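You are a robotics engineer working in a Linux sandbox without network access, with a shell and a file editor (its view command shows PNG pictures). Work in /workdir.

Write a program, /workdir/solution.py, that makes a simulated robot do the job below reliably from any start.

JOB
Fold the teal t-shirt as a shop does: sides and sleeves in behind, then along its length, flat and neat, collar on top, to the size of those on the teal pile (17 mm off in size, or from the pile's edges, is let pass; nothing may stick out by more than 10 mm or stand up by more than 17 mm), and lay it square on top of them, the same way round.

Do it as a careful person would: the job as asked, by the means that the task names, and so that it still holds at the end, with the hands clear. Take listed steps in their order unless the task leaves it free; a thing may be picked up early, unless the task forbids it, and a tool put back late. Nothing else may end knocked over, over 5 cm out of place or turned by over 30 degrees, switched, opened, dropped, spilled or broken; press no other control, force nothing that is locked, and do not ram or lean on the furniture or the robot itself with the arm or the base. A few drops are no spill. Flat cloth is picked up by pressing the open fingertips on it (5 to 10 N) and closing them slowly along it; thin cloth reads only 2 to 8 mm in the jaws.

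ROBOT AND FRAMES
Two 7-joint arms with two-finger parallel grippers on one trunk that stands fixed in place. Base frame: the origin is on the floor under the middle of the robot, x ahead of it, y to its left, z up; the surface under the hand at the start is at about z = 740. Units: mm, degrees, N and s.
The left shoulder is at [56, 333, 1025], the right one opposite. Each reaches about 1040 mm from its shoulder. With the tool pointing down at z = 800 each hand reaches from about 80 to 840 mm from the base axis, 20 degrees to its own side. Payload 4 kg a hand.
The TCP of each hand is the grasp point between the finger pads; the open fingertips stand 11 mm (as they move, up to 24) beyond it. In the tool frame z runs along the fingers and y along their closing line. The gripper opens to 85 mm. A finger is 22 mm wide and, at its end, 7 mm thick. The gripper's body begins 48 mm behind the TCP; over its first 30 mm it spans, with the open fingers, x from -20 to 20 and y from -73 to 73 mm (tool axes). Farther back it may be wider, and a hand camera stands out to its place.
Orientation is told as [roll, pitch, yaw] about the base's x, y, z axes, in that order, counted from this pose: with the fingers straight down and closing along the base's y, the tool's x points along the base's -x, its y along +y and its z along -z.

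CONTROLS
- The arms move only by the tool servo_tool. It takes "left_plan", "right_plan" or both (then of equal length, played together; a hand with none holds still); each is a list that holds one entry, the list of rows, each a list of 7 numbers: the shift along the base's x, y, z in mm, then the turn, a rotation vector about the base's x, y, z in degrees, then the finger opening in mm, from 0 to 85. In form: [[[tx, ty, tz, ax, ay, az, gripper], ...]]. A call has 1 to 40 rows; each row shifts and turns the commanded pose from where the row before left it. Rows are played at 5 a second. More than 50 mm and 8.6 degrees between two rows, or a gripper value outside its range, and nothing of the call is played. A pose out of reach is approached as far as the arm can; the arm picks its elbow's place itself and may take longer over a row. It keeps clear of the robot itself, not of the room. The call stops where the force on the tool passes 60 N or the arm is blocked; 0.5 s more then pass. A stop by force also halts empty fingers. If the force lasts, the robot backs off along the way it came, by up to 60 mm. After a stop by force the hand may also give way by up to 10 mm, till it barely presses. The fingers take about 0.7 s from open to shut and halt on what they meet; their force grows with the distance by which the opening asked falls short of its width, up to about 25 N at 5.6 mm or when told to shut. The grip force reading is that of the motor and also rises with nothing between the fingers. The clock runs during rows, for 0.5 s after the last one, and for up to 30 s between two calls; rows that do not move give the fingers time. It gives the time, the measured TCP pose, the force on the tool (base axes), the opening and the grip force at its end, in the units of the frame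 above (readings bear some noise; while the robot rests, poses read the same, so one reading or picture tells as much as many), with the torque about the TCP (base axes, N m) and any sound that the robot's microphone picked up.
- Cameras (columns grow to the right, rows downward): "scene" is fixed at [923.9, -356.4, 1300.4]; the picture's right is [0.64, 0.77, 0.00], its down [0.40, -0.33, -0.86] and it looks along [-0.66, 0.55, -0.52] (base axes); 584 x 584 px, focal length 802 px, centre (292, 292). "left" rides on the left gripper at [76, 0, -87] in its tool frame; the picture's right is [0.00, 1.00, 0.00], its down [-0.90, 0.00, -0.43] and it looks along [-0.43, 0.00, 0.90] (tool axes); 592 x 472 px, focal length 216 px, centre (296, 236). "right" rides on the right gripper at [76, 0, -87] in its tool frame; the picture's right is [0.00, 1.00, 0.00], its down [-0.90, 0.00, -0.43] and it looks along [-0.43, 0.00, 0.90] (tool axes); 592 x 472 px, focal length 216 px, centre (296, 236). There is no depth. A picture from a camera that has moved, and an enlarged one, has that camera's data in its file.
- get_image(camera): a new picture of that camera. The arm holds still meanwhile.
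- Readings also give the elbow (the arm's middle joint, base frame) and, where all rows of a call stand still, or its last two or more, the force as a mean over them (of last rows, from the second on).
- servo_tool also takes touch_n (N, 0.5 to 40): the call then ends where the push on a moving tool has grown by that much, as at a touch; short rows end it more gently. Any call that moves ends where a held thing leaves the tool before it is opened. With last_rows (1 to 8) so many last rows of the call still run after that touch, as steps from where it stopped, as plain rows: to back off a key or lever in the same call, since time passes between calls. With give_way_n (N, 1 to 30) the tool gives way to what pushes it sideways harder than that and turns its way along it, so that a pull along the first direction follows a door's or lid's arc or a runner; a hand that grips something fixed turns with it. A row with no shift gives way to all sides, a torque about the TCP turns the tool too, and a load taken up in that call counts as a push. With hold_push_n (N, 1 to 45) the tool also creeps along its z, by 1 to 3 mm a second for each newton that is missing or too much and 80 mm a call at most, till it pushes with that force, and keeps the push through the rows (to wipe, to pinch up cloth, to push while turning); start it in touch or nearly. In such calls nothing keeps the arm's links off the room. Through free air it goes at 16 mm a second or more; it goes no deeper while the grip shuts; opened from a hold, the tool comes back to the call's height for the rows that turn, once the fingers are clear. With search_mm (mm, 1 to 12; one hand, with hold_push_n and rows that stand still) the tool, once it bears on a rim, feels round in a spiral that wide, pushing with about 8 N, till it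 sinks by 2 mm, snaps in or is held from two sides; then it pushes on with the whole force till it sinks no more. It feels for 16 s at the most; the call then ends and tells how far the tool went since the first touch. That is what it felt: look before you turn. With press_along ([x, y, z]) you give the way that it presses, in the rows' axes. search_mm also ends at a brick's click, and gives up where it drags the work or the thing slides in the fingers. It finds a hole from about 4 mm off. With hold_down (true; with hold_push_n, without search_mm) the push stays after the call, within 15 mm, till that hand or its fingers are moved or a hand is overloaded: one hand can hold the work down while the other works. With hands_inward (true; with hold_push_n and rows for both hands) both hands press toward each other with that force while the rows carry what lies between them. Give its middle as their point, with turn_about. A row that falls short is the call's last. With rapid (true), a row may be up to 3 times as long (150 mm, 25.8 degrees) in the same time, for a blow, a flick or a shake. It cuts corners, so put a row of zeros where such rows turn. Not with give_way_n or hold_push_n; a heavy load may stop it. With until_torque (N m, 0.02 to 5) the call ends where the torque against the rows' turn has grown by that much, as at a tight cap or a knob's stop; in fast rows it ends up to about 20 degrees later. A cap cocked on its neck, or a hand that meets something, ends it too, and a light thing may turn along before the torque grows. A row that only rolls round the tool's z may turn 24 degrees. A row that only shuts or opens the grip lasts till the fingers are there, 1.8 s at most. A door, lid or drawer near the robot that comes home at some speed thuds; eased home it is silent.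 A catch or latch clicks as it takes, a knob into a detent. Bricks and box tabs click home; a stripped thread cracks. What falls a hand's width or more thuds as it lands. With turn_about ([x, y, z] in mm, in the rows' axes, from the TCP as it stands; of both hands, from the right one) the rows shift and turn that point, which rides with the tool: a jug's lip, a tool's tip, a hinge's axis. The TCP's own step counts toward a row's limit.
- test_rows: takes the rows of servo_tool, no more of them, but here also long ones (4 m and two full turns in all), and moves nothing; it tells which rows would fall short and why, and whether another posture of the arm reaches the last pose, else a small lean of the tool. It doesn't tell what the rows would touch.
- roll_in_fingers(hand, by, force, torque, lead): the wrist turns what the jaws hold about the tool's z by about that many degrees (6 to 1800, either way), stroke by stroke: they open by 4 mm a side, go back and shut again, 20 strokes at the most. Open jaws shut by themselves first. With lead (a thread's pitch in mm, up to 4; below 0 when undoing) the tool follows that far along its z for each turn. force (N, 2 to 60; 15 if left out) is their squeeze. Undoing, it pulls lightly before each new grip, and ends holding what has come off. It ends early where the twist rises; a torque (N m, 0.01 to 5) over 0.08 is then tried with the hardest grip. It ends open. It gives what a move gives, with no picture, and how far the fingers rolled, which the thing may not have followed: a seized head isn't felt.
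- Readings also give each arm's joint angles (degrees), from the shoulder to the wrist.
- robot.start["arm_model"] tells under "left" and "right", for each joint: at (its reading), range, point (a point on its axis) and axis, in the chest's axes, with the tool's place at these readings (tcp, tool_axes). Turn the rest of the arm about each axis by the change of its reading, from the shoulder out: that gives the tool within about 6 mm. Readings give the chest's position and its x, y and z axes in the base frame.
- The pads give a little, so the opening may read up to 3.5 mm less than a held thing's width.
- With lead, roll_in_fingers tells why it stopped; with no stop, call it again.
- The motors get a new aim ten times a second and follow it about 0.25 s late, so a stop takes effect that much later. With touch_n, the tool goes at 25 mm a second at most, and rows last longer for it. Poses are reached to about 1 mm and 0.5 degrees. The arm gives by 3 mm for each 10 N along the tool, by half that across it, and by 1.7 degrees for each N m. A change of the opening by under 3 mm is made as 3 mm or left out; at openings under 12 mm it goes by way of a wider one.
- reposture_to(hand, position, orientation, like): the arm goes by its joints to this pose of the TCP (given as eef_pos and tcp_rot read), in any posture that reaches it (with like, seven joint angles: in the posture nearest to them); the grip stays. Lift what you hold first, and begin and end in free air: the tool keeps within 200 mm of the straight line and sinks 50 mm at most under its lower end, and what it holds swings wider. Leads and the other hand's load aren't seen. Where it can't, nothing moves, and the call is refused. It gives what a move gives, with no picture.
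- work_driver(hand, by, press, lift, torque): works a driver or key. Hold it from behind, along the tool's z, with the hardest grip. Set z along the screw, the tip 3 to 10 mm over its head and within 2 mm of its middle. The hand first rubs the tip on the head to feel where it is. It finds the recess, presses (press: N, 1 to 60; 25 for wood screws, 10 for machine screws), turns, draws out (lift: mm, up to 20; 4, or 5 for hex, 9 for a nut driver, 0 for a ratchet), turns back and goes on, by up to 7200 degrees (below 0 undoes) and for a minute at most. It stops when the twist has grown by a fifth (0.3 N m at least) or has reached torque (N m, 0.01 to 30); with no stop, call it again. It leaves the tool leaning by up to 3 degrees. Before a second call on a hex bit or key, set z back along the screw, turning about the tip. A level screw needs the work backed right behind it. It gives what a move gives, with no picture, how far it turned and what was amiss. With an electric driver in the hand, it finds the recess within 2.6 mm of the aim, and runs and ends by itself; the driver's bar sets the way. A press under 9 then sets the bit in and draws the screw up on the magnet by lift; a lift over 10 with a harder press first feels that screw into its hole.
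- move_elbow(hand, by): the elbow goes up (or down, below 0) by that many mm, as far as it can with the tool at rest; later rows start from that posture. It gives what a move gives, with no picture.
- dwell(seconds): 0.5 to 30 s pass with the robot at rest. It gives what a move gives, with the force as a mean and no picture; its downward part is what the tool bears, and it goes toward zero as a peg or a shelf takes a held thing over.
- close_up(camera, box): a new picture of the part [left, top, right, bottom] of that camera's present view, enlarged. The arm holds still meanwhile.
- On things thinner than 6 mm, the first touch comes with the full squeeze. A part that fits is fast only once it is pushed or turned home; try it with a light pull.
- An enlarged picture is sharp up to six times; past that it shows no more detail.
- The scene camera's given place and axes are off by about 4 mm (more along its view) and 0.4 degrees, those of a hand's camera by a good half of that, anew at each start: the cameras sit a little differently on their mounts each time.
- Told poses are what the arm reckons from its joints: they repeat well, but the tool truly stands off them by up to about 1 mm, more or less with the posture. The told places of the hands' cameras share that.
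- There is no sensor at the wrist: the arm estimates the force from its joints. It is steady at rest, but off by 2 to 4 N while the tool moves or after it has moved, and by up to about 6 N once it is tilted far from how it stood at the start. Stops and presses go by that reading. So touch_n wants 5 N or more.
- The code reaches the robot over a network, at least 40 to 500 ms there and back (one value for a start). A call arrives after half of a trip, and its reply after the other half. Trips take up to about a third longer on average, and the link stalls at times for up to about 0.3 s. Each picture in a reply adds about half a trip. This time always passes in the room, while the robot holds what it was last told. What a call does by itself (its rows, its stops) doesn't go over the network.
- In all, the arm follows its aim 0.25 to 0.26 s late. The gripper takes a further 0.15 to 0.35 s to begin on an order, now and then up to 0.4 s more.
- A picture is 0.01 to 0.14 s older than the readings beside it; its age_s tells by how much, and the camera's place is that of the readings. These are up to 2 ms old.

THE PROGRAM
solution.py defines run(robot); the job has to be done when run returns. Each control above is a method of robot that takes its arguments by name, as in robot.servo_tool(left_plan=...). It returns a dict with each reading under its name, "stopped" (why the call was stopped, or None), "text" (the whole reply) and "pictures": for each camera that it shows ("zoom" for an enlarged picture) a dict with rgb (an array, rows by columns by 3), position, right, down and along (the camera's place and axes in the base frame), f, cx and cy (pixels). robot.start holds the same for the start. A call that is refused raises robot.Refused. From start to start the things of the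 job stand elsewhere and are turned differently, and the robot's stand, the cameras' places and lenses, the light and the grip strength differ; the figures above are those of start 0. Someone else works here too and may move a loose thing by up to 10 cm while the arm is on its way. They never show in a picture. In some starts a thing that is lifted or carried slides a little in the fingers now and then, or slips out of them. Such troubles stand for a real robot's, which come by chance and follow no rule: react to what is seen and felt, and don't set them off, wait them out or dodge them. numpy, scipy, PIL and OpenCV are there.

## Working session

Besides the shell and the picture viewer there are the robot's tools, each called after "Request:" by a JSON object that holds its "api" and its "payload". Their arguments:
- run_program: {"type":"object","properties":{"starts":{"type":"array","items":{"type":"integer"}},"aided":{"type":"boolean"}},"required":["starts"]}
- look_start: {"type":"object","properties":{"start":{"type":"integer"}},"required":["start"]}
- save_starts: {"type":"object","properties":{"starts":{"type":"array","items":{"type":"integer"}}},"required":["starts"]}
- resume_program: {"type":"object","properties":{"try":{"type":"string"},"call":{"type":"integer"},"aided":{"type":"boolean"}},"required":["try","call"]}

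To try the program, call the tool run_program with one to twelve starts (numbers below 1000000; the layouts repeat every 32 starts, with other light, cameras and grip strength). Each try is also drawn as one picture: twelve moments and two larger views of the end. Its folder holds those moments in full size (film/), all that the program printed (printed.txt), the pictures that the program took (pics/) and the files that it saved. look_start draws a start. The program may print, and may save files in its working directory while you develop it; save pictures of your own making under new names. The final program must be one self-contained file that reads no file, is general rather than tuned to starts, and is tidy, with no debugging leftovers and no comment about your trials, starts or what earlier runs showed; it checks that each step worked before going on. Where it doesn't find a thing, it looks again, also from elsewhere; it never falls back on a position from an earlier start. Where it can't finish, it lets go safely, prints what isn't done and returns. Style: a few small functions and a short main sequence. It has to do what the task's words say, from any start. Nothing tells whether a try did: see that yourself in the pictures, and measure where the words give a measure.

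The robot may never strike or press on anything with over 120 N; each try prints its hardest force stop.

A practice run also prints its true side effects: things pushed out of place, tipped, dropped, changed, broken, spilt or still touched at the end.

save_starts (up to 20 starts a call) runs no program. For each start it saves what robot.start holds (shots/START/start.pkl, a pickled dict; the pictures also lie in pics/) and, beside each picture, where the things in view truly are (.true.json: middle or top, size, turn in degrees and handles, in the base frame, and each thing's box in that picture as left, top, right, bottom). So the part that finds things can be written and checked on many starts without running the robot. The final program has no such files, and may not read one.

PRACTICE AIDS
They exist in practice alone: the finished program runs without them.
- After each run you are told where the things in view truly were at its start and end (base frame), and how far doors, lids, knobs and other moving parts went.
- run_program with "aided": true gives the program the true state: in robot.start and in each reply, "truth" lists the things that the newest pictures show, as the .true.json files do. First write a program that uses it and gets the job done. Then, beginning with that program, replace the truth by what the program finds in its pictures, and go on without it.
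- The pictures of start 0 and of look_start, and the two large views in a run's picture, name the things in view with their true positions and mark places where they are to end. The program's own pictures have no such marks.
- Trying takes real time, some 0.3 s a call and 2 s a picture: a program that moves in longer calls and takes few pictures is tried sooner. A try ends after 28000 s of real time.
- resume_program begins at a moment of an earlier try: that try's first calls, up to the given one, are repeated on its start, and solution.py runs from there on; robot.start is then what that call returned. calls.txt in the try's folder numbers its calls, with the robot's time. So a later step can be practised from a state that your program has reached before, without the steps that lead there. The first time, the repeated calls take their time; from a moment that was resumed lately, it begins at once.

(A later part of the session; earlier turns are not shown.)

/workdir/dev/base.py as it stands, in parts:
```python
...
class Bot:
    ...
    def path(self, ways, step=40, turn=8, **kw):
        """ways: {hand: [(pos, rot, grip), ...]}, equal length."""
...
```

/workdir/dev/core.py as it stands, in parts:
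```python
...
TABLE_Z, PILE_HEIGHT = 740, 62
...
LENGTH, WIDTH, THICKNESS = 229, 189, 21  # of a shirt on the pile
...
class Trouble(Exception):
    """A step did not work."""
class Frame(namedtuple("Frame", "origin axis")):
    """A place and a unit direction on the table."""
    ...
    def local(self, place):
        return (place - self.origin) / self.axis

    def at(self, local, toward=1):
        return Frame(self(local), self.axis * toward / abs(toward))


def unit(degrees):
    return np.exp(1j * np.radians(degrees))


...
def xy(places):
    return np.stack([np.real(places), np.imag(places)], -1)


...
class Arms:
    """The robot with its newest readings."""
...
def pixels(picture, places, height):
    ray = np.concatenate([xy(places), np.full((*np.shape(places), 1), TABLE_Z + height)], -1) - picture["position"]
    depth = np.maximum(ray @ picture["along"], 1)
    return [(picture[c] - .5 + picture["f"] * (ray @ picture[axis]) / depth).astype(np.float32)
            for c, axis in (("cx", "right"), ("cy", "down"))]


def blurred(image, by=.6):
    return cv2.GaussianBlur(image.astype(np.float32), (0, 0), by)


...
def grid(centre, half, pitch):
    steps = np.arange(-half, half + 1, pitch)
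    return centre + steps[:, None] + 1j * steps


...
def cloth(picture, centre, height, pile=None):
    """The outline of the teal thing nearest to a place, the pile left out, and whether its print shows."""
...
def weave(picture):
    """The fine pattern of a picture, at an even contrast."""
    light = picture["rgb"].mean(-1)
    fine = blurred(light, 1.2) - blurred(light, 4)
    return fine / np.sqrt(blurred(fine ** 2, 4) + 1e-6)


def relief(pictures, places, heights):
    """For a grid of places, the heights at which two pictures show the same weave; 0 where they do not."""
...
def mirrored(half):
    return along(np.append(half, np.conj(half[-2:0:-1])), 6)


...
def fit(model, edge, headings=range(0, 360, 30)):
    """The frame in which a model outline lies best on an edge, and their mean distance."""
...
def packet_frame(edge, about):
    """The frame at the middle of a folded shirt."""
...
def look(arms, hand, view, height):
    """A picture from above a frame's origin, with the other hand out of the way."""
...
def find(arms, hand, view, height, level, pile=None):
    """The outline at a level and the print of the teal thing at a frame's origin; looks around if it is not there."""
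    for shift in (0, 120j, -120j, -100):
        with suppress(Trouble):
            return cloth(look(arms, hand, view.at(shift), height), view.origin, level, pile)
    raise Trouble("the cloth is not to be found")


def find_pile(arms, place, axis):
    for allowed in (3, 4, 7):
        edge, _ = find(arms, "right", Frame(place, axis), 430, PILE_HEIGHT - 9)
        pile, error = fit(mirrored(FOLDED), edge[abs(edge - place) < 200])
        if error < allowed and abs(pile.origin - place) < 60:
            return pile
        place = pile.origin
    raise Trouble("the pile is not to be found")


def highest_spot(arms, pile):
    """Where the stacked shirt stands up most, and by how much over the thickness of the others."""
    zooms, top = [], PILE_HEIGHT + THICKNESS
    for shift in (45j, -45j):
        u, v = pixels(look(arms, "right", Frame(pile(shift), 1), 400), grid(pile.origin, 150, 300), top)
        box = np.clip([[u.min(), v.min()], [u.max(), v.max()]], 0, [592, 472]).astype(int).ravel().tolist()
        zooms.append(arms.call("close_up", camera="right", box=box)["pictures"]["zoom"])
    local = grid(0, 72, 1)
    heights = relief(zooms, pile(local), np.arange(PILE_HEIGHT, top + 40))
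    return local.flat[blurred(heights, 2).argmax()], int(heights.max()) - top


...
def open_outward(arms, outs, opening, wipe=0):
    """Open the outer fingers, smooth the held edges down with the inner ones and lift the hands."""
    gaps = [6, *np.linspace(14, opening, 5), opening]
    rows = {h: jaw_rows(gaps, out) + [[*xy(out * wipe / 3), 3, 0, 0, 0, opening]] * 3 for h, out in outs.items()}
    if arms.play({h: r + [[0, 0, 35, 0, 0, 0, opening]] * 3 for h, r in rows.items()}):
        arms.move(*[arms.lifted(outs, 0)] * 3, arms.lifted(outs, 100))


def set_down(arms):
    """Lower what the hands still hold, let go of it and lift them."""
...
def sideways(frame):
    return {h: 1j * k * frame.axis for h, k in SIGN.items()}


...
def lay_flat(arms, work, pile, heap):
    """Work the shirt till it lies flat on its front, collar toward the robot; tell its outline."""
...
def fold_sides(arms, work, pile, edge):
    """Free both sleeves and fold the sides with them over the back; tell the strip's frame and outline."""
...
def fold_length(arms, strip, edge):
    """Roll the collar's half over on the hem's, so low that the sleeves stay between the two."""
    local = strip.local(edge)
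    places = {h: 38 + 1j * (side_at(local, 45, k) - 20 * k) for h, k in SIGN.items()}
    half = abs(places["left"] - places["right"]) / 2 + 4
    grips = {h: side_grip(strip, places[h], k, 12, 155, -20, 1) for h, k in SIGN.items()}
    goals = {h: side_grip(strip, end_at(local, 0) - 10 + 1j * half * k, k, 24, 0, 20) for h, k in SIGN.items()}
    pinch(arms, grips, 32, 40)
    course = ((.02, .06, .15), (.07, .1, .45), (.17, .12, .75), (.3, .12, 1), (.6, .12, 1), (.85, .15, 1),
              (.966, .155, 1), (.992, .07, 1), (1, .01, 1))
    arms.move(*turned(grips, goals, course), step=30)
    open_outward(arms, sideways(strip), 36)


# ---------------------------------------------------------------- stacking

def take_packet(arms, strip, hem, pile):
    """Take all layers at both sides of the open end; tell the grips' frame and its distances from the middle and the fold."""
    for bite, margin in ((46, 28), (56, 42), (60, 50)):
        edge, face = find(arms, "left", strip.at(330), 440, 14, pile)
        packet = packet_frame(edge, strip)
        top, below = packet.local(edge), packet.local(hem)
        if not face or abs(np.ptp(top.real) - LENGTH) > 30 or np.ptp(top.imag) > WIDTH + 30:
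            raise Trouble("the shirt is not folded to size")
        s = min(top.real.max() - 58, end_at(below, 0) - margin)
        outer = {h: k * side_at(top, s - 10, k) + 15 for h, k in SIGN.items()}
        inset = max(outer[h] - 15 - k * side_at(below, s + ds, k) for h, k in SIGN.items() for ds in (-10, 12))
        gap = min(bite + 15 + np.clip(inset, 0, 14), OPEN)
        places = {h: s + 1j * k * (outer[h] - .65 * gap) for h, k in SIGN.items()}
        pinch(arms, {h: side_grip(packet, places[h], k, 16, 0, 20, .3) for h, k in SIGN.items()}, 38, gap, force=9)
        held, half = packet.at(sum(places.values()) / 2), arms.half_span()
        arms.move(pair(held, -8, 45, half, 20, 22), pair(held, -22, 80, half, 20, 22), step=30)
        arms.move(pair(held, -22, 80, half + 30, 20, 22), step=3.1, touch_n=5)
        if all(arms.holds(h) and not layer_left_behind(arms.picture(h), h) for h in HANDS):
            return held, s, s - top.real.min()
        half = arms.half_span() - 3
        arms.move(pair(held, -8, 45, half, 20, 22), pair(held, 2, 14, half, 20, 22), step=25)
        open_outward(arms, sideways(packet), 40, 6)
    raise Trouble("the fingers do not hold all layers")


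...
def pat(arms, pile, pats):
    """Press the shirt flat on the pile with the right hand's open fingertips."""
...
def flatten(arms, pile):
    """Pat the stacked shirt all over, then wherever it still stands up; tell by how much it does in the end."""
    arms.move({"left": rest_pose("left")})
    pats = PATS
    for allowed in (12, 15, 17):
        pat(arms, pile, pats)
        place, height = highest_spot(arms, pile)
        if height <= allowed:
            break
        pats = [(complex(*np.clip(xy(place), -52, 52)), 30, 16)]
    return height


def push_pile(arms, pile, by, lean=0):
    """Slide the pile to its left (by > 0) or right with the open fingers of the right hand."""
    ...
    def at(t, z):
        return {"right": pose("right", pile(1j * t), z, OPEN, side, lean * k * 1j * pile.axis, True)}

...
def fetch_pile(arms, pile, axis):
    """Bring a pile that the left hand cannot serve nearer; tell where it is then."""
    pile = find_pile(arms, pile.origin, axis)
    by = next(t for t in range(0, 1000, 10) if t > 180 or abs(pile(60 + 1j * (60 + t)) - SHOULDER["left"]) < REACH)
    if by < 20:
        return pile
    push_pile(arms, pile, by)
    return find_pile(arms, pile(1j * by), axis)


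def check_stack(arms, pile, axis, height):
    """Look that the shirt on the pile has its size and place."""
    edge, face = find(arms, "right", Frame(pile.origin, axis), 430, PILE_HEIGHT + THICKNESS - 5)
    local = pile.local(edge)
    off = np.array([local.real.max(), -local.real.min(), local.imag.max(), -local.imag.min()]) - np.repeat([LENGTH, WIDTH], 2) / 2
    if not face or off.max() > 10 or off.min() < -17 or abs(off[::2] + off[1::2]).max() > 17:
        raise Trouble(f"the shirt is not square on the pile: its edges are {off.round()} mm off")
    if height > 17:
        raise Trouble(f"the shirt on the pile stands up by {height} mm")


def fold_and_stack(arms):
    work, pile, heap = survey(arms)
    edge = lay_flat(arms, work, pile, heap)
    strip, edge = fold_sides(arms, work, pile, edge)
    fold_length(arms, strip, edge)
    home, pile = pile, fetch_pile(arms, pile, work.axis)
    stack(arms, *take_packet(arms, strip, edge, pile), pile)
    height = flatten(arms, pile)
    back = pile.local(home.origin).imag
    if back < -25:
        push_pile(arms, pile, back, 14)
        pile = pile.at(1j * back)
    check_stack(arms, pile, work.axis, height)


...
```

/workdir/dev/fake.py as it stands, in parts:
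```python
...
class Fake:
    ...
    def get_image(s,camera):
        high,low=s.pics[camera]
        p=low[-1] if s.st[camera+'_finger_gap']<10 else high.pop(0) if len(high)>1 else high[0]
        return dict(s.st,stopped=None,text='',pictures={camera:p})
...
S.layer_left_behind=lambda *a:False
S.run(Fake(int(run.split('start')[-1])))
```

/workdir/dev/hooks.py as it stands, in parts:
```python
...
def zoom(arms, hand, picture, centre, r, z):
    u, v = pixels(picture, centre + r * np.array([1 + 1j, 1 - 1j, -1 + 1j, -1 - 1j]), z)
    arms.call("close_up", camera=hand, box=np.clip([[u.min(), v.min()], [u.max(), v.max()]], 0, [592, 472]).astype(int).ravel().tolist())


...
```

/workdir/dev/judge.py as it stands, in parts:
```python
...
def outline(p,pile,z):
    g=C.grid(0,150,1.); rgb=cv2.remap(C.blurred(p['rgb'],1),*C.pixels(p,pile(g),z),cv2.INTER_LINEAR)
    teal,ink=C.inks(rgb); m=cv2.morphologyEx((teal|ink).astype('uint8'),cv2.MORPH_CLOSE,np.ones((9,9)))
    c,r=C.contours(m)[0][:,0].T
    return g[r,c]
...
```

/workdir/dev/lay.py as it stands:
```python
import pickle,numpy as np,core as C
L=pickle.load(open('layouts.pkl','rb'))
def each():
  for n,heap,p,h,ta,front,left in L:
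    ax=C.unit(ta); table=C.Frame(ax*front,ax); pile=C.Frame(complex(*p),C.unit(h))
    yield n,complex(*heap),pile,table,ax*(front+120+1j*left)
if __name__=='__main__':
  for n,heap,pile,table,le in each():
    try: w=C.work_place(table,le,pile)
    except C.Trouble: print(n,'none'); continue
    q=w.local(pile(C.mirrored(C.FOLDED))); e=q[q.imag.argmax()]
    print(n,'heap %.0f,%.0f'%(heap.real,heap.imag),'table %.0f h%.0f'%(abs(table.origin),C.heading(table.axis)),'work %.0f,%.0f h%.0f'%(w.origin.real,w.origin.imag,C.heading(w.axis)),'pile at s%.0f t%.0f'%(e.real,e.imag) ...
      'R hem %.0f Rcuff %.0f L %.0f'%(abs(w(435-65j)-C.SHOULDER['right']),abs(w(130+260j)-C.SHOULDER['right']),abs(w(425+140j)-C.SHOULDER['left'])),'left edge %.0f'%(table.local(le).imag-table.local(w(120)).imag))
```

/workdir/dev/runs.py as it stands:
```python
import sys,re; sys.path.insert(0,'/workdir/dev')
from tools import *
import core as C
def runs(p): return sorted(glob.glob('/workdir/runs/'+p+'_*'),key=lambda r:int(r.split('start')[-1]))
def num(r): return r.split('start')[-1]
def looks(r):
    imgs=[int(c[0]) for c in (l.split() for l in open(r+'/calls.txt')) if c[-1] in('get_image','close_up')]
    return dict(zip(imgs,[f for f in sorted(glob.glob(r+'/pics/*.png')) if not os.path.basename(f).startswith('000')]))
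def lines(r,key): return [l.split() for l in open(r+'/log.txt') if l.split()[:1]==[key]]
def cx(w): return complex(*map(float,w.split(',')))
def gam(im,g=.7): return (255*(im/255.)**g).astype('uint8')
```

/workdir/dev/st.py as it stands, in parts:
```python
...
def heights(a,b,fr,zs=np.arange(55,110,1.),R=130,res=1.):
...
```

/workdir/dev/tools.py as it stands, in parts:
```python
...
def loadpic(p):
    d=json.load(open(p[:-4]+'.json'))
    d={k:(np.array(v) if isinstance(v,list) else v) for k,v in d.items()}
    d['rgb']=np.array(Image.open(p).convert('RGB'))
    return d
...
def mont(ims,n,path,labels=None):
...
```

```bash
cd /workdir/dev; python3 lay.py; python3 - <<'E'
import pickle
L=pickle.load(open('layouts.pkl','rb'))
for l in L: print(l[0],[round(x) for x in l[1]],[round(x) for x in l[2]],*[round(x) for x in l[3:]])
E
ls ../runs/009_start3 ../runs/009_start3/pics | head -40
```

```text
0 heap 637,127 table 348 h0 work 372,108 h0 pile at s187 t-255 to hem corner 184 R hem 839 Rcuff 830 L 744 left edge 561
1 heap 527,79 table 250 h0 work 290,93 h0 pile at s138 t-255 to hem corner 174 R hem 759 Rcuff 776 L 664 left edge 570
2 heap 536,100 table 298 h0 work 322,58 h0 pile at s223 t-255 to hem corner 202 R hem 772 Rcuff 761 L 703 left edge 552
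3 none
4 heap 407,77 table 204 h0 work 290,147 h0 pile at s219 t-255 to hem corner 205 R hem 785 Rcuff 824 L 659 left edge 524
5 heap 527,-171 table 300 h0 work 326,0 h0 pile at s277 t-468 to hem corner 344 R hem 752 Rcuff 714 L 719 left edge 356
6 heap 541,-62 table 350 h0 work 376,8 h0 pile at s236 t-255 to hem corner 151 R hem 801 Rcuff 749 L 765 left edge 509
7 heap 618,137 table 350 h0 work 374,45 h0 pile at s118 t-255 to hem corner 189 R hem 814 Rcuff 779 L 756 left edge 623
8 heap 631,-62 table 396 h0 work 420,0 h0 pile at s115 t-294 to hem corner 213 R hem 841 Rcuff 771 L 811 left edge 564
9 heap 480,50 table 298 h0 work 324,0 h0 pile at s280 t-304 to hem corner 192 R hem 750 Rcuff 713 L 717 left edge 568
10 heap 616,77 table 398 h0 work 424,89 h-4 pile at s265 t-246 to hem corner 156 R hem 860 Rcuff 846 L 811 left edge 590
11 heap 610,-33 table 398 h0 work 424,57 h0 pile at s139 t-255 to hem corner 186 R hem 864 Rcuff 817 L 802 left edge 504
12 heap 501,-271 table 250 h0 work 290,0 h0 pile at s300 t-536 to hem corner 402 R hem 719 Rcuff 695 L 685 left edge 320
13 heap 537,-34 table 114 h50 work 531,-65 h40 pile at s-201 t-23 to hem corner 459 R hem 984 Rcuff 684 L 709 left edge 300
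14 heap 549,-19 table 298 h0 work 324,0 h0 pile at s205 t-303 to hem corner 173 R hem 750 Rcuff 713 L 717 left edge 568
15 heap 556,79 table 252 h0 work 290,207 h0 pile at s208 t-255 to hem corner 142 R hem 819 Rcuff 878 L 657 left edge 453
16 heap 523,24 table 300 h0 work 324,126 h0 pile at s199 t-255 to hem corner 216 R hem 805 Rcuff 821 L 695 left edge 486
17 heap 422,-47 table 202 h0 work 290,15 h0 pile at s14 t-255 to hem corner 251 R hem 724 Rcuff 707 L 681 left edge 553
18 heap 573,-210 table 302 h0 work 326,0 h0 pile at s375 t-533 to hem corner 385 R hem 753 Rcuff 714 L 720 left edge 366
19 heap 655,86 table 398 h0 work 425,173 h-10 pile at s364 t-216 to hem corner 80 R hem 866 Rcuff 916 L 816 left edge 512
20 heap 621,-18 table 400 h0 work 427,128 h-8 pile at s249 t-239 to hem corner 159 R hem 859 Rcuff 881 L 819 left edge 458
21 heap 447,56 table 206 h0 work 290,105 h0 pile at s188 t-255 to hem corner 195 R hem 764 Rcuff 787 L 663 left edge 457
22 heap 482,-40 table 300 h0 work 326,11 h0 pile at s240 t-255 to hem corner 116 R hem 756 Rcuff 723 L 716 left edge 558
23 heap 553,33 table 350 h0 work 376,145 h0 pile at s296 t-255 to hem corner 154 R hem 858 Rcuff 863 L 744 left edge 470
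24 heap 592,35 table 300 h0 work 324,44 h0 pile at s155 t-255 to hem corner 177 R hem 768 Rcuff 750 L 707 left edge 522
25 heap 492,0 table 250 h0 work 290,0 h0 pile at s226 t-257 to hem corner 166 R hem 719 Rcuff 695 L 685 left edge 516
26 heap 626,41 table 400 h0 work 425,115 h-6 pile at s365 t-231 to hem corner 92 R hem 862 Rcuff 869 L 814 left edge 514
27 heap 472,214 table 252 h0 work 290,192 h0 pile at s262 t-255 to hem corner 170 R hem 810 Rcuff 864 L 657 left edge 526
28 heap 559,70 table 348 h0 work 373,210 h-6 pile at s223 t-246 to hem corner 163 R hem 858 Rcuff 918 L 753 left edge 466
29 heap 633,77 table 400 h0 work 426,117 h-6 pile at s204 t-251 to hem corner 126 R hem 863 Rcuff 870 L 815 left edge 555
30 heap 588,146 table 346 h0 work 372,75 h0 pile at s219 t-255 to hem corner 121 R hem 823 Rcuff 802 L 748 left edge 590
31 heap 581,58 table 348 h0 work 374,100 h0 pile at s216 t-255 to hem corner 174 R hem 836 Rcuff 824 L 746 left edge 564
0 [637, 127] [614, -264] -26 0 348 670
1 [527, 79] [504, -266] -15 0 250 664
2 [536, 100] [489, -298] 10 0 298 610
3 [541, -419] [285, -692] -76 -45 443 353
4 [407, 77] [464, -221] 23 0 204 670
5 [527, -171] [552, -578] 20 0 300 356
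6 [541, -62] [678, -358] -20 0 350 516
7 [618, 137] [566, -316] -16 0 350 668
8 [631, -62] [592, -384] -5 0 396 564
9 [480, 50] [544, -399] 5 0 298 568
10 [616, 77] [642, -292] 31 0 398 670
11 [610, -33] [631, -308] -19 0 398 560
12 [501, -271] [561, -654] 31 0 250 320
13 [537, -34] [498, -289] 1 50 114 -170
14 [549, -19] [581, -392] -4 0 298 568
15 [556, 79] [575, -151] -14 0 252 660
16 [523, 24] [491, -246] 29 0 300 612
17 [422, -47] [388, -338] -10 0 202 568
18 [573, -210] [635, -624] 1 0 302 366
19 [655, 86] [683, -206] 13 0 398 664
20 [621, -18] [613, -262] 32 0 400 570
21 [447, 56] [527, -271] -31 0 206 562
22 [482, -40] [618, -333] -4 0 300 568
23 [553, 33] [612, -216] 15 0 350 614
24 [592, 35] [548, -321] -19 0 300 566
25 [492, 0] [574, -372] -24 0 250 516
26 [626, 41] [719, -265] 23 0 400 616
27 [472, 214] [483, -152] -1 0 252 718
28 [559, 70] [609, -181] -33 0 348 664
29 [633, 77] [650, -250] -11 0 400 658
30 [588, 146] [644, -268] -3 0 346 664
31 [581, 58] [642, -273] -27 0 348 664
../runs/009_start3:
calls.txt
film
film.png
log.txt
pics
printed.txt
solution.py

../runs/009_start3/pics:
000_left.json
000_left.png
000_right.json
000_right.png
000_scene.json
000_scene.png
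002_left.json
002_left.png
003_right.json
003_right.png
006_left.json
006_left.png
007_zoom.json
007_zoom.png
008_right.json
008_right.png
009_zoom.json
009_zoom.png
```

```bash
cd /workdir/dev; cat > rel.py <<'E'
from runs import *
import matplotlib; matplotlib.use('Agg')
out=[];lab=[]
for t in sys.argv[1:]:
  for r in runs(t):
    fs=[f for f in sorted(glob.glob(r+'/pics/*.png')) if '/000_' not in f]
    zi=[i for i,f in enumerate(fs) if 'zoom' in f]
    if not zi: continue
    J=[json.load(open(f[:-4]+'.json')) for f in fs]
    low=[i for i in range(zi[0]) if 'left' in fs[i] and 'right' in fs[i+1] and J[i]['position'][2]<1180 and abs(J[i]['along'][1])>.2 and J[i]['position'][2]>1000][-1]
    pi=[i for i in range(low) if 'right' in fs[i] and J[i]['position'][2]>1100][-1]; p=loadpic(fs[pi]); c=complex(*p['position'][:2])
    edge,_=C.cloth(p,c,53); pile,err=C.fit(C.mirrored(C.FOLDED),edge[abs(edge-c)<200])
    Z=[loadpic(fs[i]) for i in zi[-2:]]
    g=C.grid(0,115,1); H=C.relief(Z,pile(g),np.arange(62,123)).astype(int)-83
    inner=(abs(g.real)<=72)&(abs(g.imag)<=72); at=g.flat[C.blurred(H*(H>0),2).argmax()]
    print(num(r),'rounds',len(zi)//2,'inner',H[inner].max(),'all',H.max(),'at %.0f,%.0f'%(at.real,at.imag),'median',np.median(H[(H>-30)&inner]),flush=True)
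    im=cv2.applyColorMap(np.clip((H+10)*255/30,0,255).astype('uint8'),cv2.COLORMAP_TURBO)[::-1,::-1,::-1]
    out.append(np.ascontiguousarray(im)); lab.append(num(r))
mont(out,6,'/tmp/o.jpg',lab)
E
sed -i '/matplotlib/d' rel.py; time python3 rel.py 035 036
```

```text
100 rounds 2 inner 17 all 17 at -4,9 median 7.0
101 rounds 1 inner 8 all 19 at -92,-6 median -1.0
102 rounds 1 inner 8 all 31 at -93,-48 median -1.0
103 rounds 1 inner 10 all 25 at -95,25 median -2.0
104 rounds 2 inner 13 all 14 at 32,86 median 4.0
105 rounds 1 inner 11 all 34 at -101,-53 median 2.0
106 rounds 1 inner 4 all 36 at -91,27 median -4.0
107 rounds 1 inner 9 all 9 at 20,34 median -1.0
108 rounds 1 inner 14 all 33 at -91,-47 median 2.0
109 rounds 1 inner 11 all 18 at -99,1 median 0.0
110 rounds 1 inner 7 all 32 at -91,-60 median -8.0
111 rounds 1 inner 11 all 27 at -95,69 median 3.0
112 rounds 1 inner 12 all 25 at -97,-1 median 0.0
113 rounds 2 inner 12 all 27 at -94,-34 median 4.0
114 rounds 3 inner 18 all 18 at -53,61 median 8.0
115 rounds 1 inner 10 all 34 at -93,-42 median 1.0
116 rounds 1 inner 4 all 32 at -87,-30 median -3.0
117 rounds 1 inner 9 all 29 at -98,29 median -1.0
118 rounds 2 inner 13 all 37 at -95,-24 median 3.0
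119 rounds 1 inner 11 all 11 at 24,35 median 0.0
120 rounds 3 inner 17 all 17 at 21,29 median 7.0
121 rounds 1 inner 7 all 20 at 115,-115 median -2.0
122 rounds 1 inner 11 all 39 at -73,-115 median 2.0
123 rounds 2 inner 14 all 33 at -96,-24 median 5.0
real	0m13.461s
user	0m11.427s
sys	0m0.745s
```

View /tmp/o.jpg

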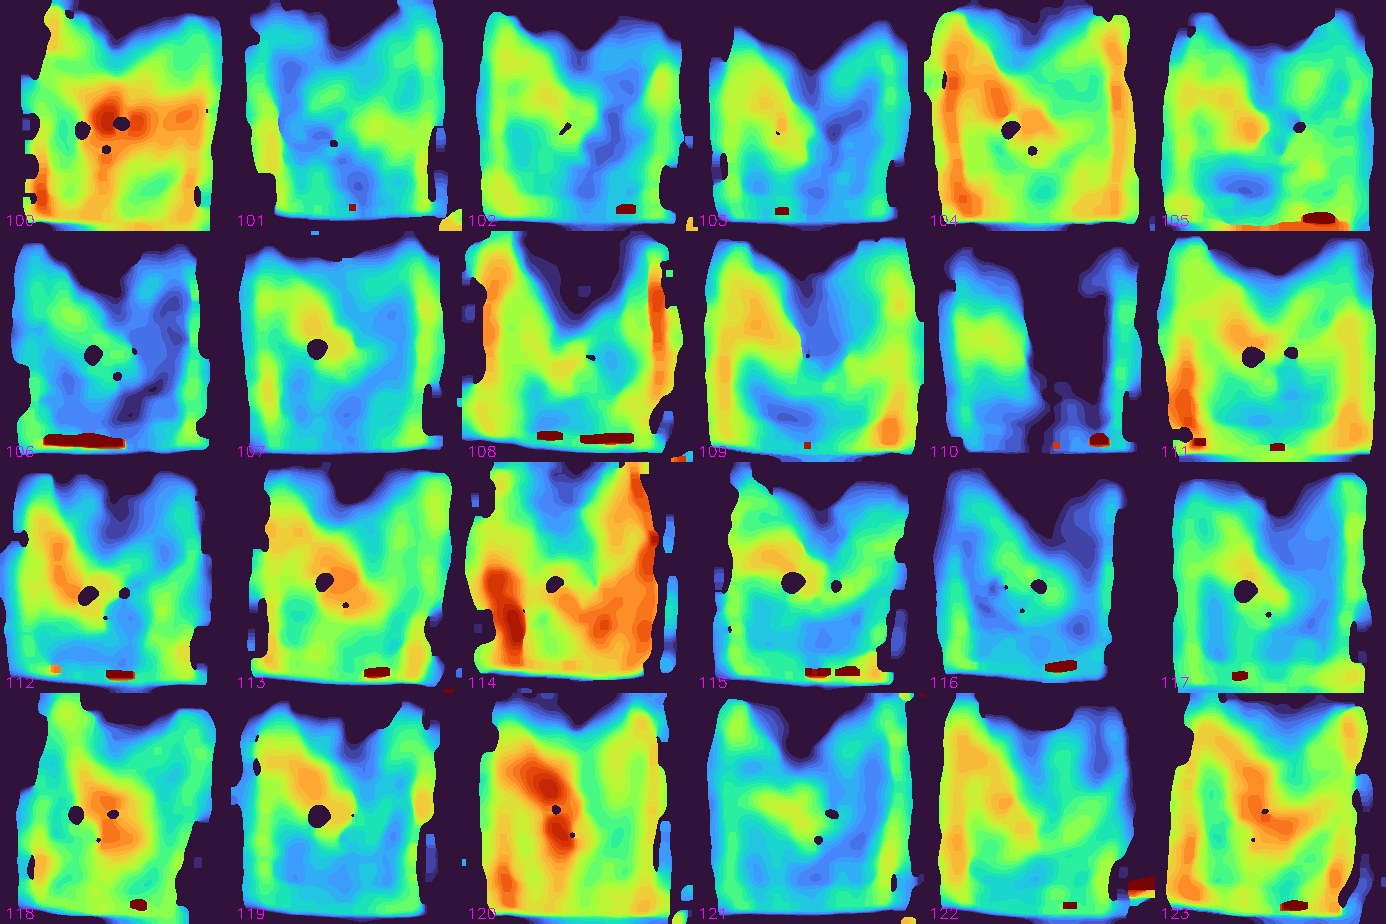

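```bash
cd /workdir; cp dev/core.py solution.py; cat >> solution.py <<'P'


def run(robot):
    arms = Arms(robot)
    pile = Frame(618.2-438.6j, unit(6))

    def show(tag):
        look(arms, "right", Frame(pile.origin, 1), 430)
        r = robot.get_image(camera="right")
        print(tag, [(t["name"][:6], t["centre"], t.get("top_z"), t.get("yaw"), t.get("corners")) for t in (r["truth"]["things"] if isinstance(r["truth"], dict) else r["truth"])])

    show("before")
    pat(arms, pile, [(-40 + 45j, 40, 20), (-10 + 45j, 40, 20)])
    show("after")
P
```

```text
(no output)
```

Request:
{"api": "resume_program", "payload": {"try": "036_start114", "call": 153, "aided": true}}

```text
start 114: the program ran to its end; ended at 327 s after 14 calls; force stops 0; side effects: tee pile was pushed out of place; picture: runs/039_start114/film.png
truly, at the start (base frame, mm): teal t-shirt middle [573.0, -210.0, 764.0], its own corners (two of the hem, then the upper outer ends) [[561.0, -181.0, 741.0], [552.0, -205.0, 741.0], [603.0, -255.0, 741.0], [490.0, -205.0, 747.0]], the middle of its top edge [633.0, -201.0, 750.0], 23% lying open; folded teal t-shirt middle [635.0, -624.0, 792.0], turned -89.0 degrees; folded teal t-shirt middle [642.0, -617.0, 771.0], turned -88.0 degrees; folded teal t-shirt middle [635.0, -626.0, 750.0], turned -90.0 degrees
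truly, at the end (base frame, mm): teal t-shirt middle [616.0, -426.0, 812.0], its own corners (two of the hem, then the upper outer ends) [[721.0, -354.0, 810.0], [710.0, -457.0, 817.0], [597.0, -415.0, 812.0], [589.0, -434.0, 808.0]], the middle of its top edge [730.0, -421.0, 804.0], 27% lying open; folded teal t-shirt middle [624.0, -446.0, 792.0], turned -85.0 degrees; folded teal t-shirt middle [631.0, -444.0, 771.0], turned -85.0 degrees; folded teal t-shirt middle [627.0, -447.0, 750.0], turned -86.0 degrees
before [('teal t', [616.0, -435.0, 813.0], 836.0, None, [[734.0, -510.0, 804.0], [707.0, -330.0, 798.0], [524.0, -353.0, 811.0], [536.0, -537.0, 814.0]]), ('folded', [623.0, -446.0, 792.0], None, -85.0, None), ('folded', [631.0, -444.0, 771.0], None, -85.0, None), ('folded', [627.0, -447.0, 750.0], None, -86.0, None)]
after [('teal t', [616.0, -426.0, 812.0], 836.0, None, [[734.0, -500.0, 804.0], [708.0, -329.0, 784.0], [520.0, -346.0, 814.0], [536.0, -527.0, 814.0]]), ('folded', [624.0, -446.0, 792.0], None, -85.0, None), ('folded', [631.0, -444.0, 771.0], None, -85.0, None), ('folded', [627.0, -447.0, 750.0], None, -86.0, None)]
```

```bash
cd /workdir/dev; cp core.py ../solution.py; for r in ../runs/03[1-4]_*; do [ -f $r/log.txt ] && echo "$(basename $r) $(grep -h 'NOTE H' $r/log.txt | tr '\n' ' ' | sed 's/NOTE H//g')"; done | cut -c1-150; grep -n "def truth" -A8 hooks.py
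```

```text
031_start10 
031_start13  13,37 14 (14) 
031_start14 
031_start16  -5,2 14 (12) 
031_start17 
031_start2 
031_start24 
031_start25  -20,72 16 (14)  -43,72 16 (13) 
031_start27  -17,-1 14 (16) 
031_start28  8,18 17 (16)  2,14 13 (16) 
031_start31  8,34 11 (11) 
031_start9  -10,-72 23 (26)  -11,-72 17 (17) 
032_start0 
032_start10 
032_start12  -29,-72 5 (12) 
032_start14  20,37 15 (11) 
032_start15  4,32 17 (15)  5,31 15 (14) 
032_start17 
032_start18  -35,44 12 (15) 
032_start2  -16,21 15 (19) 
032_start24 
032_start4  -12,24 11 (12) 
032_start5  -26,72 13 (14) 
032_start7  2,0 9 (12) 
033_start0  -10,27 7 (14) 
033_start1  -12,-2 5 (12) 
033_start10  0,25 9 (12) 
033_start11  21,-72 16 (17)  26,39 13 (15) 
033_start17 
033_start19  -8,11 15 (17) 
033_start20 
033_start21  -15,12 6 (10) 
033_start22  -21,7 13 (10) 
033_start24  -12,28 13 (11) 
033_start26  22,72 13 (14) 
033_start8  39,44 10 (14) 
034_start19  -21,7 9 (12) 
034_start32  10,57 14 (12)  0,35 15 (12) 
034_start34  -2,29 13 (11) 
034_start39  -23,72 15 (15)  -22,57 12 (15) 
034_start40  -17,-8 11 (13) 
034_start41  -32,72 10 (13) 
034_start43  14,36 9 (12) 
034_start52  21,41 21 (26)  19,39 15 (20) 
034_start53  5,27 15 (13)  -11,17 12 (13) 
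034_start77  -18,18 9 (12) 
034_start86  -72,72 9 (13) 
034_start90  12,26 10 (14) 
56:def truth(arms):
57-    t = [t for t in arms.state.get("truth") or [] if t["name"] == "teal t-shirt"]
58-    return [np.array(t[0]["own_corners"] + [t[0]["neck"]]).astype(int).tolist(), t[0]["top_z"]] if t else []
59-
60-
61-def after_find(r, arms, hand, view, height, level, pile=None):
62-    q = view.local(r[0])
63-    say("  FIND", NCALL[0], hand, view.origin, f"h{heading(view.axis):.0f} z{level} face {r[1]} s {q.real.min():.0f}..{q.real.max():.0f} t {q.imag.min():.0f}..{q.imag.max():.0f}", *truth(arms))
64-
```

```bash
cd /workdir/dev; cat > rel2.py <<'E'
from runs import *
D=[]
for t in ('031','032','033','034'):
  for r in runs(t):
    N=lines(r,'NOTE') if os.path.exists(r+'/log.txt') else []
    N=[n for n in N if n[1]=='H']
    if not N: continue
    fs=[f for f in sorted(glob.glob(r+'/pics/*zoom.png')) if '/000_' not in f][-2*len(N):]
    for i,n in enumerate(N):
        Z=[loadpic(f) for f in fs[2*i:2*i+2]]
        # the middle of the zooms at the stack's level
        c=np.mean([complex(*(z['position']+(lambda d:d*(823-z['position'][2])/d[2])(z['along']+z['right']*(296-z['cx'])/z['f']+z['down']*(236-z['cy'])/z['f']))[:2]) for z in Z])
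        ax=complex(*(Z[0]['position']-Z[1]['position'])[:2]); ax=-1j*ax/abs(ax)
        pile=C.Frame(np.mean([complex(*z['position'][:2]) for z in Z]),ax)
        pile=pile.at(pile.local(c).real)
        g=C.grid(0,72,1); H=C.relief(Z,pile(g),np.arange(62,123)).astype(int)-83
        v=H[H>-80]
        gt=C.grid(0,150,1.5); T=C.relief(Z,pile(gt),np.arange(1,60)-0) if 0 else None
        W=[C.weave(z) for z in Z]; ring=(abs(gt.imag)>125)&(abs(gt.real)<130)
        hs=np.arange(-25,26); m=[np.mean(np.prod([cv2.remap(w,*C.pixels(p,pile(gt),z),cv2.INTER_LINEAR) for w,p in zip(W,Z)],0)[ring]) for z in hs]
        tr=int(n[-1].strip('()'))
        D.append((tr,v.max(),np.median(v),np.percentile(v,75),hs[np.argmax(m)],max(m)))
        print(t,num(r),n[2],'said',n[3],'true',tr,'max',v.max(),'med',np.median(v),'p75',np.percentile(v,75),'table',hs[np.argmax(m)],round(max(m),2))
D=np.array(D); ok=abs(D[:,1]-D[:,0])<9; D=D[ok]
for name,e in (('max',D[:,1]),('max-med',D[:,1]-D[:,2]),('max-p75',D[:,1]-D[:,3]),('max-.5med',D[:,1]-.5*D[:,2]),('max-.7med',D[:,1]-.7*D[:,2]),('max-table',D[:,1]-.75*D[:,4])):
    print(name,(D[:,0]-e).mean().round(1),(D[:,0]-e).std().round(1))
E
python3 rel2.py
```

```text
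031 9 -10,-72 said 23 true 26 max 23 med -3.0 p75 9.0 table 25 0.04
031 9 -11,-72 said 17 true 17 max 17 med -4.0 p75 9.0 table 22 0.06
031 13 13,37 said 14 true 14 max 14 med 1.0 p75 5.0 table 2 0.08
031 16 -5,2 said 14 true 12 max 14 med 4.0 p75 7.0 table 1 0.13
031 25 -20,72 said 16 true 14 max 16 med -1.0 p75 3.0 table 15 0.09
031 25 -43,72 said 16 true 13 max 16 med 0.0 p75 4.0 table 14 0.11
031 27 -17,-1 said 14 true 16 max 14 med 0.0 p75 5.0 table -2 0.15
031 28 8,18 said 17 true 16 max 17 med 2.0 p75 6.0 table 1 0.2
031 28 2,14 said 13 true 16 max 13 med 1.0 p75 5.0 table 4 0.19
031 31 8,34 said 11 true 11 max 11 med 0.0 p75 5.0 table -1 0.09
032 2 -16,21 said 15 true 19 max 15 med 1.0 p75 6.0 table 3 0.16
032 4 -12,24 said 11 true 12 max 39 med -1.0 p75 2.0 table 3 0.17
032 5 -26,72 said 13 true 14 max 12 med 0.0 p75 3.0 table 3 0.19
032 7 2,0 said 9 true 12 max 10 med -2.0 p75 2.0 table -2 0.1
032 12 -29,-72 said 5 true 12 max 5 med -2.0 p75 1.0 table 6 0.08
032 14 20,37 said 15 true 11 max 15 med 4.0 p75 8.0 table 3 0.11
032 15 4,32 said 17 true 15 max 17 med 2.0 p75 6.0 table 13 0.17
032 15 5,31 said 15 true 14 max 15 med 1.0 p75 6.0 table 9 0.16
032 18 -35,44 said 12 true 15 max 16 med -6.0 p75 -1.0 table 6 0.06
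033 0 -10,27 said 7 true 14 max 8 med -5.0 p75 2.0 table 2 0.13
033 1 -12,-2 said 5 true 12 max 5 med -3.0 p75 0.0 table -5 0.08
033 8 39,44 said 10 true 14 max 33 med -1.0 p75 4.0 table 20 0.07
033 10 0,25 said 9 true 12 max 9 med -2.0 p75 2.0 table -1 0.21
033 11 21,-72 said 16 true 17 max 39 med 6.0 p75 9.0 table -15 0.06
033 11 26,39 said 13 true 15 max 38 med 4.0 p75 8.0 table -11 0.09
033 19 -8,11 said 15 true 17 max 15 med 1.0 p75 6.0 table 1 0.25
033 21 -15,12 said 6 true 10 max 6 med -5.0 p75 -1.0 table -5 0.19
033 22 -21,7 said 13 true 10 max 19 med 4.0 p75 7.0 table 4 0.23
033 24 -12,28 said 13 true 11 max 14 med 2.0 p75 9.0 table 6 0.18
033 26 22,72 said 13 true 14 max 13 med -1.0 p75 1.0 table 1 0.03
034 19 -21,7 said 9 true 12 max 9 med -1.0 p75 2.0 table 1 0.25
034 32 10,57 said 14 true 12 max 15 med 5.0 p75 8.0 table 17 0.06
034 32 0,35 said 15 true 12 max 15 med 5.0 p75 9.0 table 13 0.1
034 34 -2,29 said 13 true 11 max 13 med 1.0 p75 4.0 table 0 0.12
034 39 -23,72 said 15 true 15 max 15 med 3.0 p75 7.0 table 6 0.01
034 39 -22,57 said 12 true 15 max 12 med 2.0 p75 6.0 table 9 0.04
034 40 -17,-8 said 11 true 13 max 11 med 2.0 p75 6.0 table 1 0.05
034 41 -32,72 said 10 true 13 max 12 med -1.0 p75 5.0 table 11 0.09
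034 43 14,36 said 9 true 12 max 9 med -3.0 p75 2.0 table 2 0.12
034 52 21,41 said 21 true 26 max 21 med -2.0 p75 3.0 table -1 0.13
034 52 19,39 said 15 true 20 max 15 med -1.0 p75 4.0 table -1 0.08
034 53 5,27 said 15 true 13 max 15 med 4.0 p75 7.0 table 5 0.09
034 53 -11,17 said 12 true 13 max 13 med 4.0 p75 7.0 table 9 0.11
034 77 -18,18 said 9 true 12 max 9 med -2.0 p75 4.0 table 8 0.08
034 86 -72,72 said 9 true 13 max 39 med -4.0 p75 0.0 table -9 0.11
034 90 12,26 said 10 true 14 max 10 med -2.0 p75 1.0 table -5 0.09
max 1.2 2.9
max-med 1.1 2.5
max-p75 5.7 2.7
max-.5med 1.1 2.3
max-.7med 1.1 2.3
max-table 4.8 4.8
```

```bash
cd /workdir; python3 - <<'E'
s=open('dev/core.py').read()
def rep(a,b):
    global s
    assert s.count(a)==1,(a,s.count(a)); s=s.replace(a,b)
rep('"""Where the stacked shirt stands up most, and by how much over the thickness of the others."""','"""Where the stacked shirt stands up most, and by how much over its own level."""')
rep("int(heights.max()) - top","int(heights.max() - np.median(heights))")
rep("for allowed in (12, 15, 17):","for allowed in (13, 15, 17):")
rep("np.clip(xy(place), -52, 52)","np.clip(xy(place), -47, 47)")
rep('''def find_pile(arms, place, axis):''','''def find_packet(arms, strip, pile):
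    """The frame of the folded shirt and its outline in it."""
    edge, face = find(arms, "left", strip.at(330), 440, 14, pile)
    packet = packet_frame(edge, strip)
    edge = packet.local(edge)
    if not face or abs(np.ptp(edge.real) - LENGTH) > 30 or np.ptp(edge.imag) > WIDTH + 30:
        raise Trouble("the shirt is not folded to size")
    return packet, edge


def find_pile(arms, place, axis):''')
rep('''        edge, face = find(arms, "left", strip.at(330), 440, 14, pile)
        packet = packet_frame(edge, strip)
        top, below = packet.local(edge), packet.local(hem)
        if not face or abs(np.ptp(top.real) - LENGTH) > 30 or np.ptp(top.imag) > WIDTH + 30:
            raise Trouble("the shirt is not folded to size")
''','''        packet, top = find_packet(arms, strip, pile)
        below = packet.local(hem)
''')
rep('''    open_outward(arms, sideways(strip), 36)

''','''    open_outward(arms, sideways(strip), 36)


def fold(arms, work, pile, heap):
    """Lay the shirt flat and fold it, anew if a fold goes amiss; tell the strip's frame and outline."""
    for place in (heap, work(225), work(225)):
        edge = lay_flat(arms, work, pile, place)
        try:
            strip, edge = fold_sides(arms, work, pile, edge)
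            fold_length(arms, strip, edge)
            find_packet(arms, strip, pile)
            return strip, edge
        except Trouble:
            set_down(arms)
    raise Trouble("the shirt does not stay folded")

''')
rep('''    pile = find_pile(arms, pile.origin, axis)
    by = next(''','''    by = next(''')
rep('''    edge = lay_flat(arms, work, pile, heap)
    strip, edge = fold_sides(arms, work, pile, edge)
    fold_length(arms, strip, edge)
    home, pile = pile, fetch_pile(arms, pile, work.axis)
''','''    strip, edge = fold(arms, work, pile, heap)
    home = find_pile(arms, pile.origin, work.axis)
    pile = fetch_pile(arms, home, work.axis)
''')
rep('''    back = pile.local(home.origin).imag
    if back < -25:
        push_pile(arms, pile, back, 14)
        pile = pile.at(1j * back)
    check_stack(arms, pile, work.axis, height)''','''    check_stack(arms, return_pile(arms, pile, home), work.axis, height)''')
rep('''def check_stack(''','''def return_pile(arms, pile, home):
    """Slide a pile that was fetched back to its place; tell where it is then."""
    by = pile.local(home.origin).imag
    if by > -25:
        return pile
    push_pile(arms, pile, by, 14)
    return pile.at(1j * by)


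def check_stack(''')
open('dev/core.py','w').write(s)
E
cd dev; cat > pk.py <<'E'
from runs import *
for t in sys.argv[1:]:
  for r in runs(t):
    fs=[f for f in sorted(glob.glob(r+'/pics/*.png')) if '/000_' not in f]
    zi=[i for i,f in enumerate(fs) if 'zoom' in f]
    if not zi: continue
    J=[json.load(open(f[:-4]+'.json')) for f in fs]
    low=[i for i in range(zi[0]) if 'left' in fs[i] and 'right' in fs[i+1] and J[i]['position'][2]<1180 and abs(J[i]['along'][1])>.2 and J[i]['position'][2]>1000][-1]
    P=[]
    for i in range(low):
        if 'right' in fs[i] and J[i]['position'][2]>1100:
            p=loadpic(fs[i]); c=complex(*p['position'][:2])
            try:
                edge,_=C.cloth(p,c,53); pl,err=C.fit(C.mirrored(C.FOLDED),edge[abs(edge-c)<200])
                if err<3: P.append((i,pl))
            except Exception: pass
    pi,pile=P[-1]
    k=[i for i in range(pi,low) if 'left' in fs[i] and J[i]['position'][2]>1150]
    w=loadpic(fs[k[0]]); cw=complex(*w['position'][:2]); ax=complex(*w['right'][:2])*1j; ax/=abs(ax)
    e,face=C.cloth(w,cw,14,pile); pk=C.packet_frame(e,C.Frame(cw,ax)); q=pk.local(e)
    print(num(r),'tries',len(k),'packet %.0f x %.0f'%(np.ptp(q.real),np.ptp(q.imag)),'piles',[np.round(p.origin) for _,p in P])
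E
python3 pk.py 035 036
```

```text
100 tries 1 packet 224 x 181 piles [np.complex128(464-221j), np.complex128(464-221j), np.complex128(464-221j)]
101 tries 1 packet 221 x 186 piles [np.complex128(556-579j), np.complex128(556-580j), np.complex128(534-538j)]
102 tries 1 packet 218 x 192 piles [np.complex128(676-358j), np.complex128(677-358j), np.complex128(679-339j)]
103 tries 1 packet 217 x 183 piles [np.complex128(562-316j), np.complex128(561-315j)]
104 tries 1 packet 218 x 189 piles [np.complex128(592-382j), np.complex128(592-382j)]
105 tries 1 packet 218 x 189 piles [np.complex128(543-398j), np.complex128(543-399j)]
106 tries 1 packet 226 x 191 piles [np.complex128(640-293j), np.complex128(641-293j)]
107 tries 1 packet 223 x 185 piles [np.complex128(634-307j), np.complex128(635-309j)]
108 tries 1 packet 222 x 210 piles [np.complex128(560-658j), np.complex128(560-657j), np.complex128(504-577j)]
109 tries 1 packet 225 x 193 piles [np.complex128(499-289j), np.complex128(498-289j), np.complex128(498-289j)]
110 tries 1 packet 223 x 186 piles [np.complex128(581-392j), np.complex128(582-393j)]
111 tries 1 packet 222 x 191 piles [np.complex128(577-149j), np.complex128(576-150j)]
112 tries 1 packet 220 x 196 piles [np.complex128(488-246j), np.complex128(488-246j), np.complex128(488-246j)]
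113 tries 1 packet 218 x 184 piles [np.complex128(390-338j), np.complex128(390-338j)]
114 tries 1 packet 217 x 195 piles [np.complex128(634-622j), np.complex128(634-623j), np.complex128(618-439j)]
115 tries 1 packet 226 x 177 piles [np.complex128(685-208j), np.complex128(684-208j)]
116 tries 1 packet 220 x 173 piles [np.complex128(611-258j), np.complex128(609-259j)]
117 tries 1 packet 225 x 183 piles [np.complex128(528-270j), np.complex128(530-271j), np.complex128(529-271j)]
118 tries 1 packet 225 x 175 piles [np.complex128(619-330j), np.complex128(619-331j)]
119 tries 1 packet 215 x 187 piles [np.complex128(612-215j), np.complex128(611-215j)]
120 tries 1 packet 222 x 175 piles [np.complex128(550-321j), np.complex128(550-321j)]
121 tries 1 packet 221 x 188 piles [np.complex128(577-372j), np.complex128(577-372j)]
122 tries 1 packet 222 x 185 piles [np.complex128(715-263j), np.complex128(717-264j), np.complex128(717-264j)]
123 tries 1 packet 226 x 185 piles [np.complex128(488-151j), np.complex128(488-150j)]
```

```bash
cd /workdir; python3 - <<'E'
s=open('dev/core.py').read()
def rep(a,b):
    global s
    assert s.count(a)==1,(a,s.count(a)); s=s.replace(a,b)
rep('''def return_pile(arms, pile, home):
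    """Slide a pile that was fetched back to its place; tell where it is then."""
    by = pile.local(home.origin).imag
    if by > -25:
        return pile
    push_pile(arms, pile, by, 14)
    return pile.at(1j * by)
''','''def return_pile(arms, pile, home, axis):
    """Slide a pile that was fetched back to its place."""
    by = pile.local(home.origin).imag
    if by < -25:
        push_pile(arms, pile, by, 14)
        edge, _ = find(arms, "right", Frame(home.origin, axis), 430, PILE_HEIGHT + THICKNESS)
        if abs(edge.mean() - home.origin) > 40:
            raise Trouble("the pile is not back in its place")
''')
rep('''    height = flatten(arms, pile)
    check_stack(arms, return_pile(arms, pile, home), work.axis, height)''','''    try:
        check_stack(arms, pile, work.axis, flatten(arms, pile))
    finally:
        return_pile(arms, pile, home, work.axis)''')
open('dev/core.py','w').write(s)
E
cp dev/core.py solution.py; tail -62 solution.py; cd dev; python3 -m pyflakes core.py 2>&1 | head; cat > fake2.py <<'E'
# dry run in which the extra look at the packet is served twice
src=open('/workdir/dev/fake.py').read().replace("S.run(Fake","""_fp=S.find_packet; _c={}
def fp(arms,strip,pile):
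    if 'r' not in _c:
        keep=list(arms.robot.pics['left'][0]); _c['r']=_fp(arms,strip,pile); arms.robot.pics['left'][0][:]=keep; print('packet',np.ptp(_c['r'][1].real).round(),np.ptp(_c['r'][1].imag).round()); return _c['r']
    return _fp(arms,strip,pile)
S.find_packet=fp
_h=S.highest_spot
def hs(*a):
    r=_h(*a); print('spot',r); return r
S.highest_spot=hs
S.run(Fake""")
exec(src)
print('end')
E
for n in 035_start100 036_start114 036_start116; do python3 fake2.py ../runs/$n; done
```

```text
def push_pile(arms, pile, by, lean=0):
    """Slide the pile to its left (by > 0) or right with the open fingers of the right hand."""
    k, side = np.sign(by), heading(pile.axis) + 90
    touch = -k * (WIDTH / 2 + 11)

    def at(t, z):
        return {"right": pose("right", pile(1j * t), z, OPEN, side, lean * k * 1j * pile.axis, True)}

    arms.move(at(touch - 30 * k, 180), at(touch - 30 * k, 4))
    arms.move(at(touch + by, 4), at(touch + by - 25 * k, 4), step=10)
    arms.move(at(touch + by - 25 * k, 180))


def fetch_pile(arms, pile, axis):
    """Bring a pile that the left hand cannot serve nearer; tell where it is then."""
    by = next(t for t in range(0, 1000, 10) if t > 180 or abs(pile(60 + 1j * (60 + t)) - SHOULDER["left"]) < REACH)
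    if by < 20:
        return pile
    push_pile(arms, pile, by)
    return find_pile(arms, pile(1j * by), axis)


def return_pile(arms, pile, home, axis):
    """Slide a pile that was fetched back to its place."""
    by = pile.local(home.origin).imag
    if by < -25:
        push_pile(arms, pile, by, 14)
        edge, _ = find(arms, "right", Frame(home.origin, axis), 430, PILE_HEIGHT + THICKNESS)
        if abs(edge.mean() - home.origin) > 40:
            raise Trouble("the pile is not back in its place")


def check_stack(arms, pile, axis, height):
    """Look that the shirt on the pile has its size and place."""
    edge, face = find(arms, "right", Frame(pile.origin, axis), 430, PILE_HEIGHT + THICKNESS - 5)
    local = pile.local(edge)
    off = np.array([local.real.max(), -local.real.min(), local.imag.max(), -local.imag.min()]) - np.repeat([LENGTH, WIDTH], 2) / 2
    if not face or off.max() > 10 or off.min() < -17 or abs(off[::2] + off[1::2]).max() > 17:
        raise Trouble(f"the shirt is not square on the pile: its edges are {off.round()} mm off")
    if height > 17:
        raise Trouble(f"the shirt on the pile stands up by {height} mm")


def fold_and_stack(arms):
    work, pile, heap = survey(arms)
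    strip, edge = fold(arms, work, pile, heap)
    home = find_pile(arms, pile.origin, work.axis)
    pile = fetch_pile(arms, home, work.axis)
    stack(arms, *take_packet(arms, strip, edge, pile), pile)
    try:
        check_stack(arms, pile, work.axis, flatten(arms, pile))
    finally:
        return_pile(arms, pile, home, work.axis)


def run(robot):
    arms = Arms(robot)
    try:
        fold_and_stack(arms)
    except Trouble as trouble:
        set_down(arms)
        print("Not done:", trouble)
python3.13: No module named pyflakes
packet 224.0 181.0
spot (np.complex128(-4+9j), 11)
end
packet 217.0 195.0
spot (np.complex128(-44+67j), 10)
Not done: the pile is not back in its place
end
packet 220.0 173.0
spot (np.complex128(4+10j), 7)
end
```

```bash
cd /workdir; python3 - <<'E'
s=open('dev/core.py').read()
def rep(a,b):
    global s
    assert s.count(a)==1,(a,s.count(a)); s=s.replace(a,b)
rep("def push_pile(arms, pile, by, lean=0):","def push_pile(arms, pile, by, height, lean):")
rep("at(touch - 30 * k, 4))","at(touch - 30 * k, height))")
rep("at(touch + by, 4), at(touch + by - 25 * k, 4)","at(touch + by, height), at(touch + by - 25 * k, height)")
rep("push_pile(arms, pile, by)\n","push_pile(arms, pile, by, 9, 0)\n")
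rep("push_pile(arms, pile, by, 14)","push_pile(arms, pile, by, 4, 14)")
open('dev/core.py','w').write(s)
E
cp dev/core.py solution.py; cd dev; python3 - <<'E'
from runs import *
for r,h in (('../runs/036_start114',633.7-622.6j),('../runs/035_start108',560.1-657.4j),('../runs/035_start101',555.8-579.6j)):
    p=loadpic(sorted(glob.glob(r+'/pics/*right.png'))[-1]); print(np.round(C.cloth(p,h,83)[0].mean()-h))
E
for n in 035_start100 035_start108; do python3 fake2.py ../runs/$n; done; cp core.py core_040.py; cmp core.py ../solution.py
```

```text
(7+12j)
(-1+3j)
(3-8j)
packet 224.0 181.0
spot (np.complex128(-4+9j), 11)
end
packet 221.0 210.0
spot (np.complex128(72+72j), 8)
Not done: the shirt is not square on the pile: its edges are [  5. -10.  17.   3.] mm off
end
```

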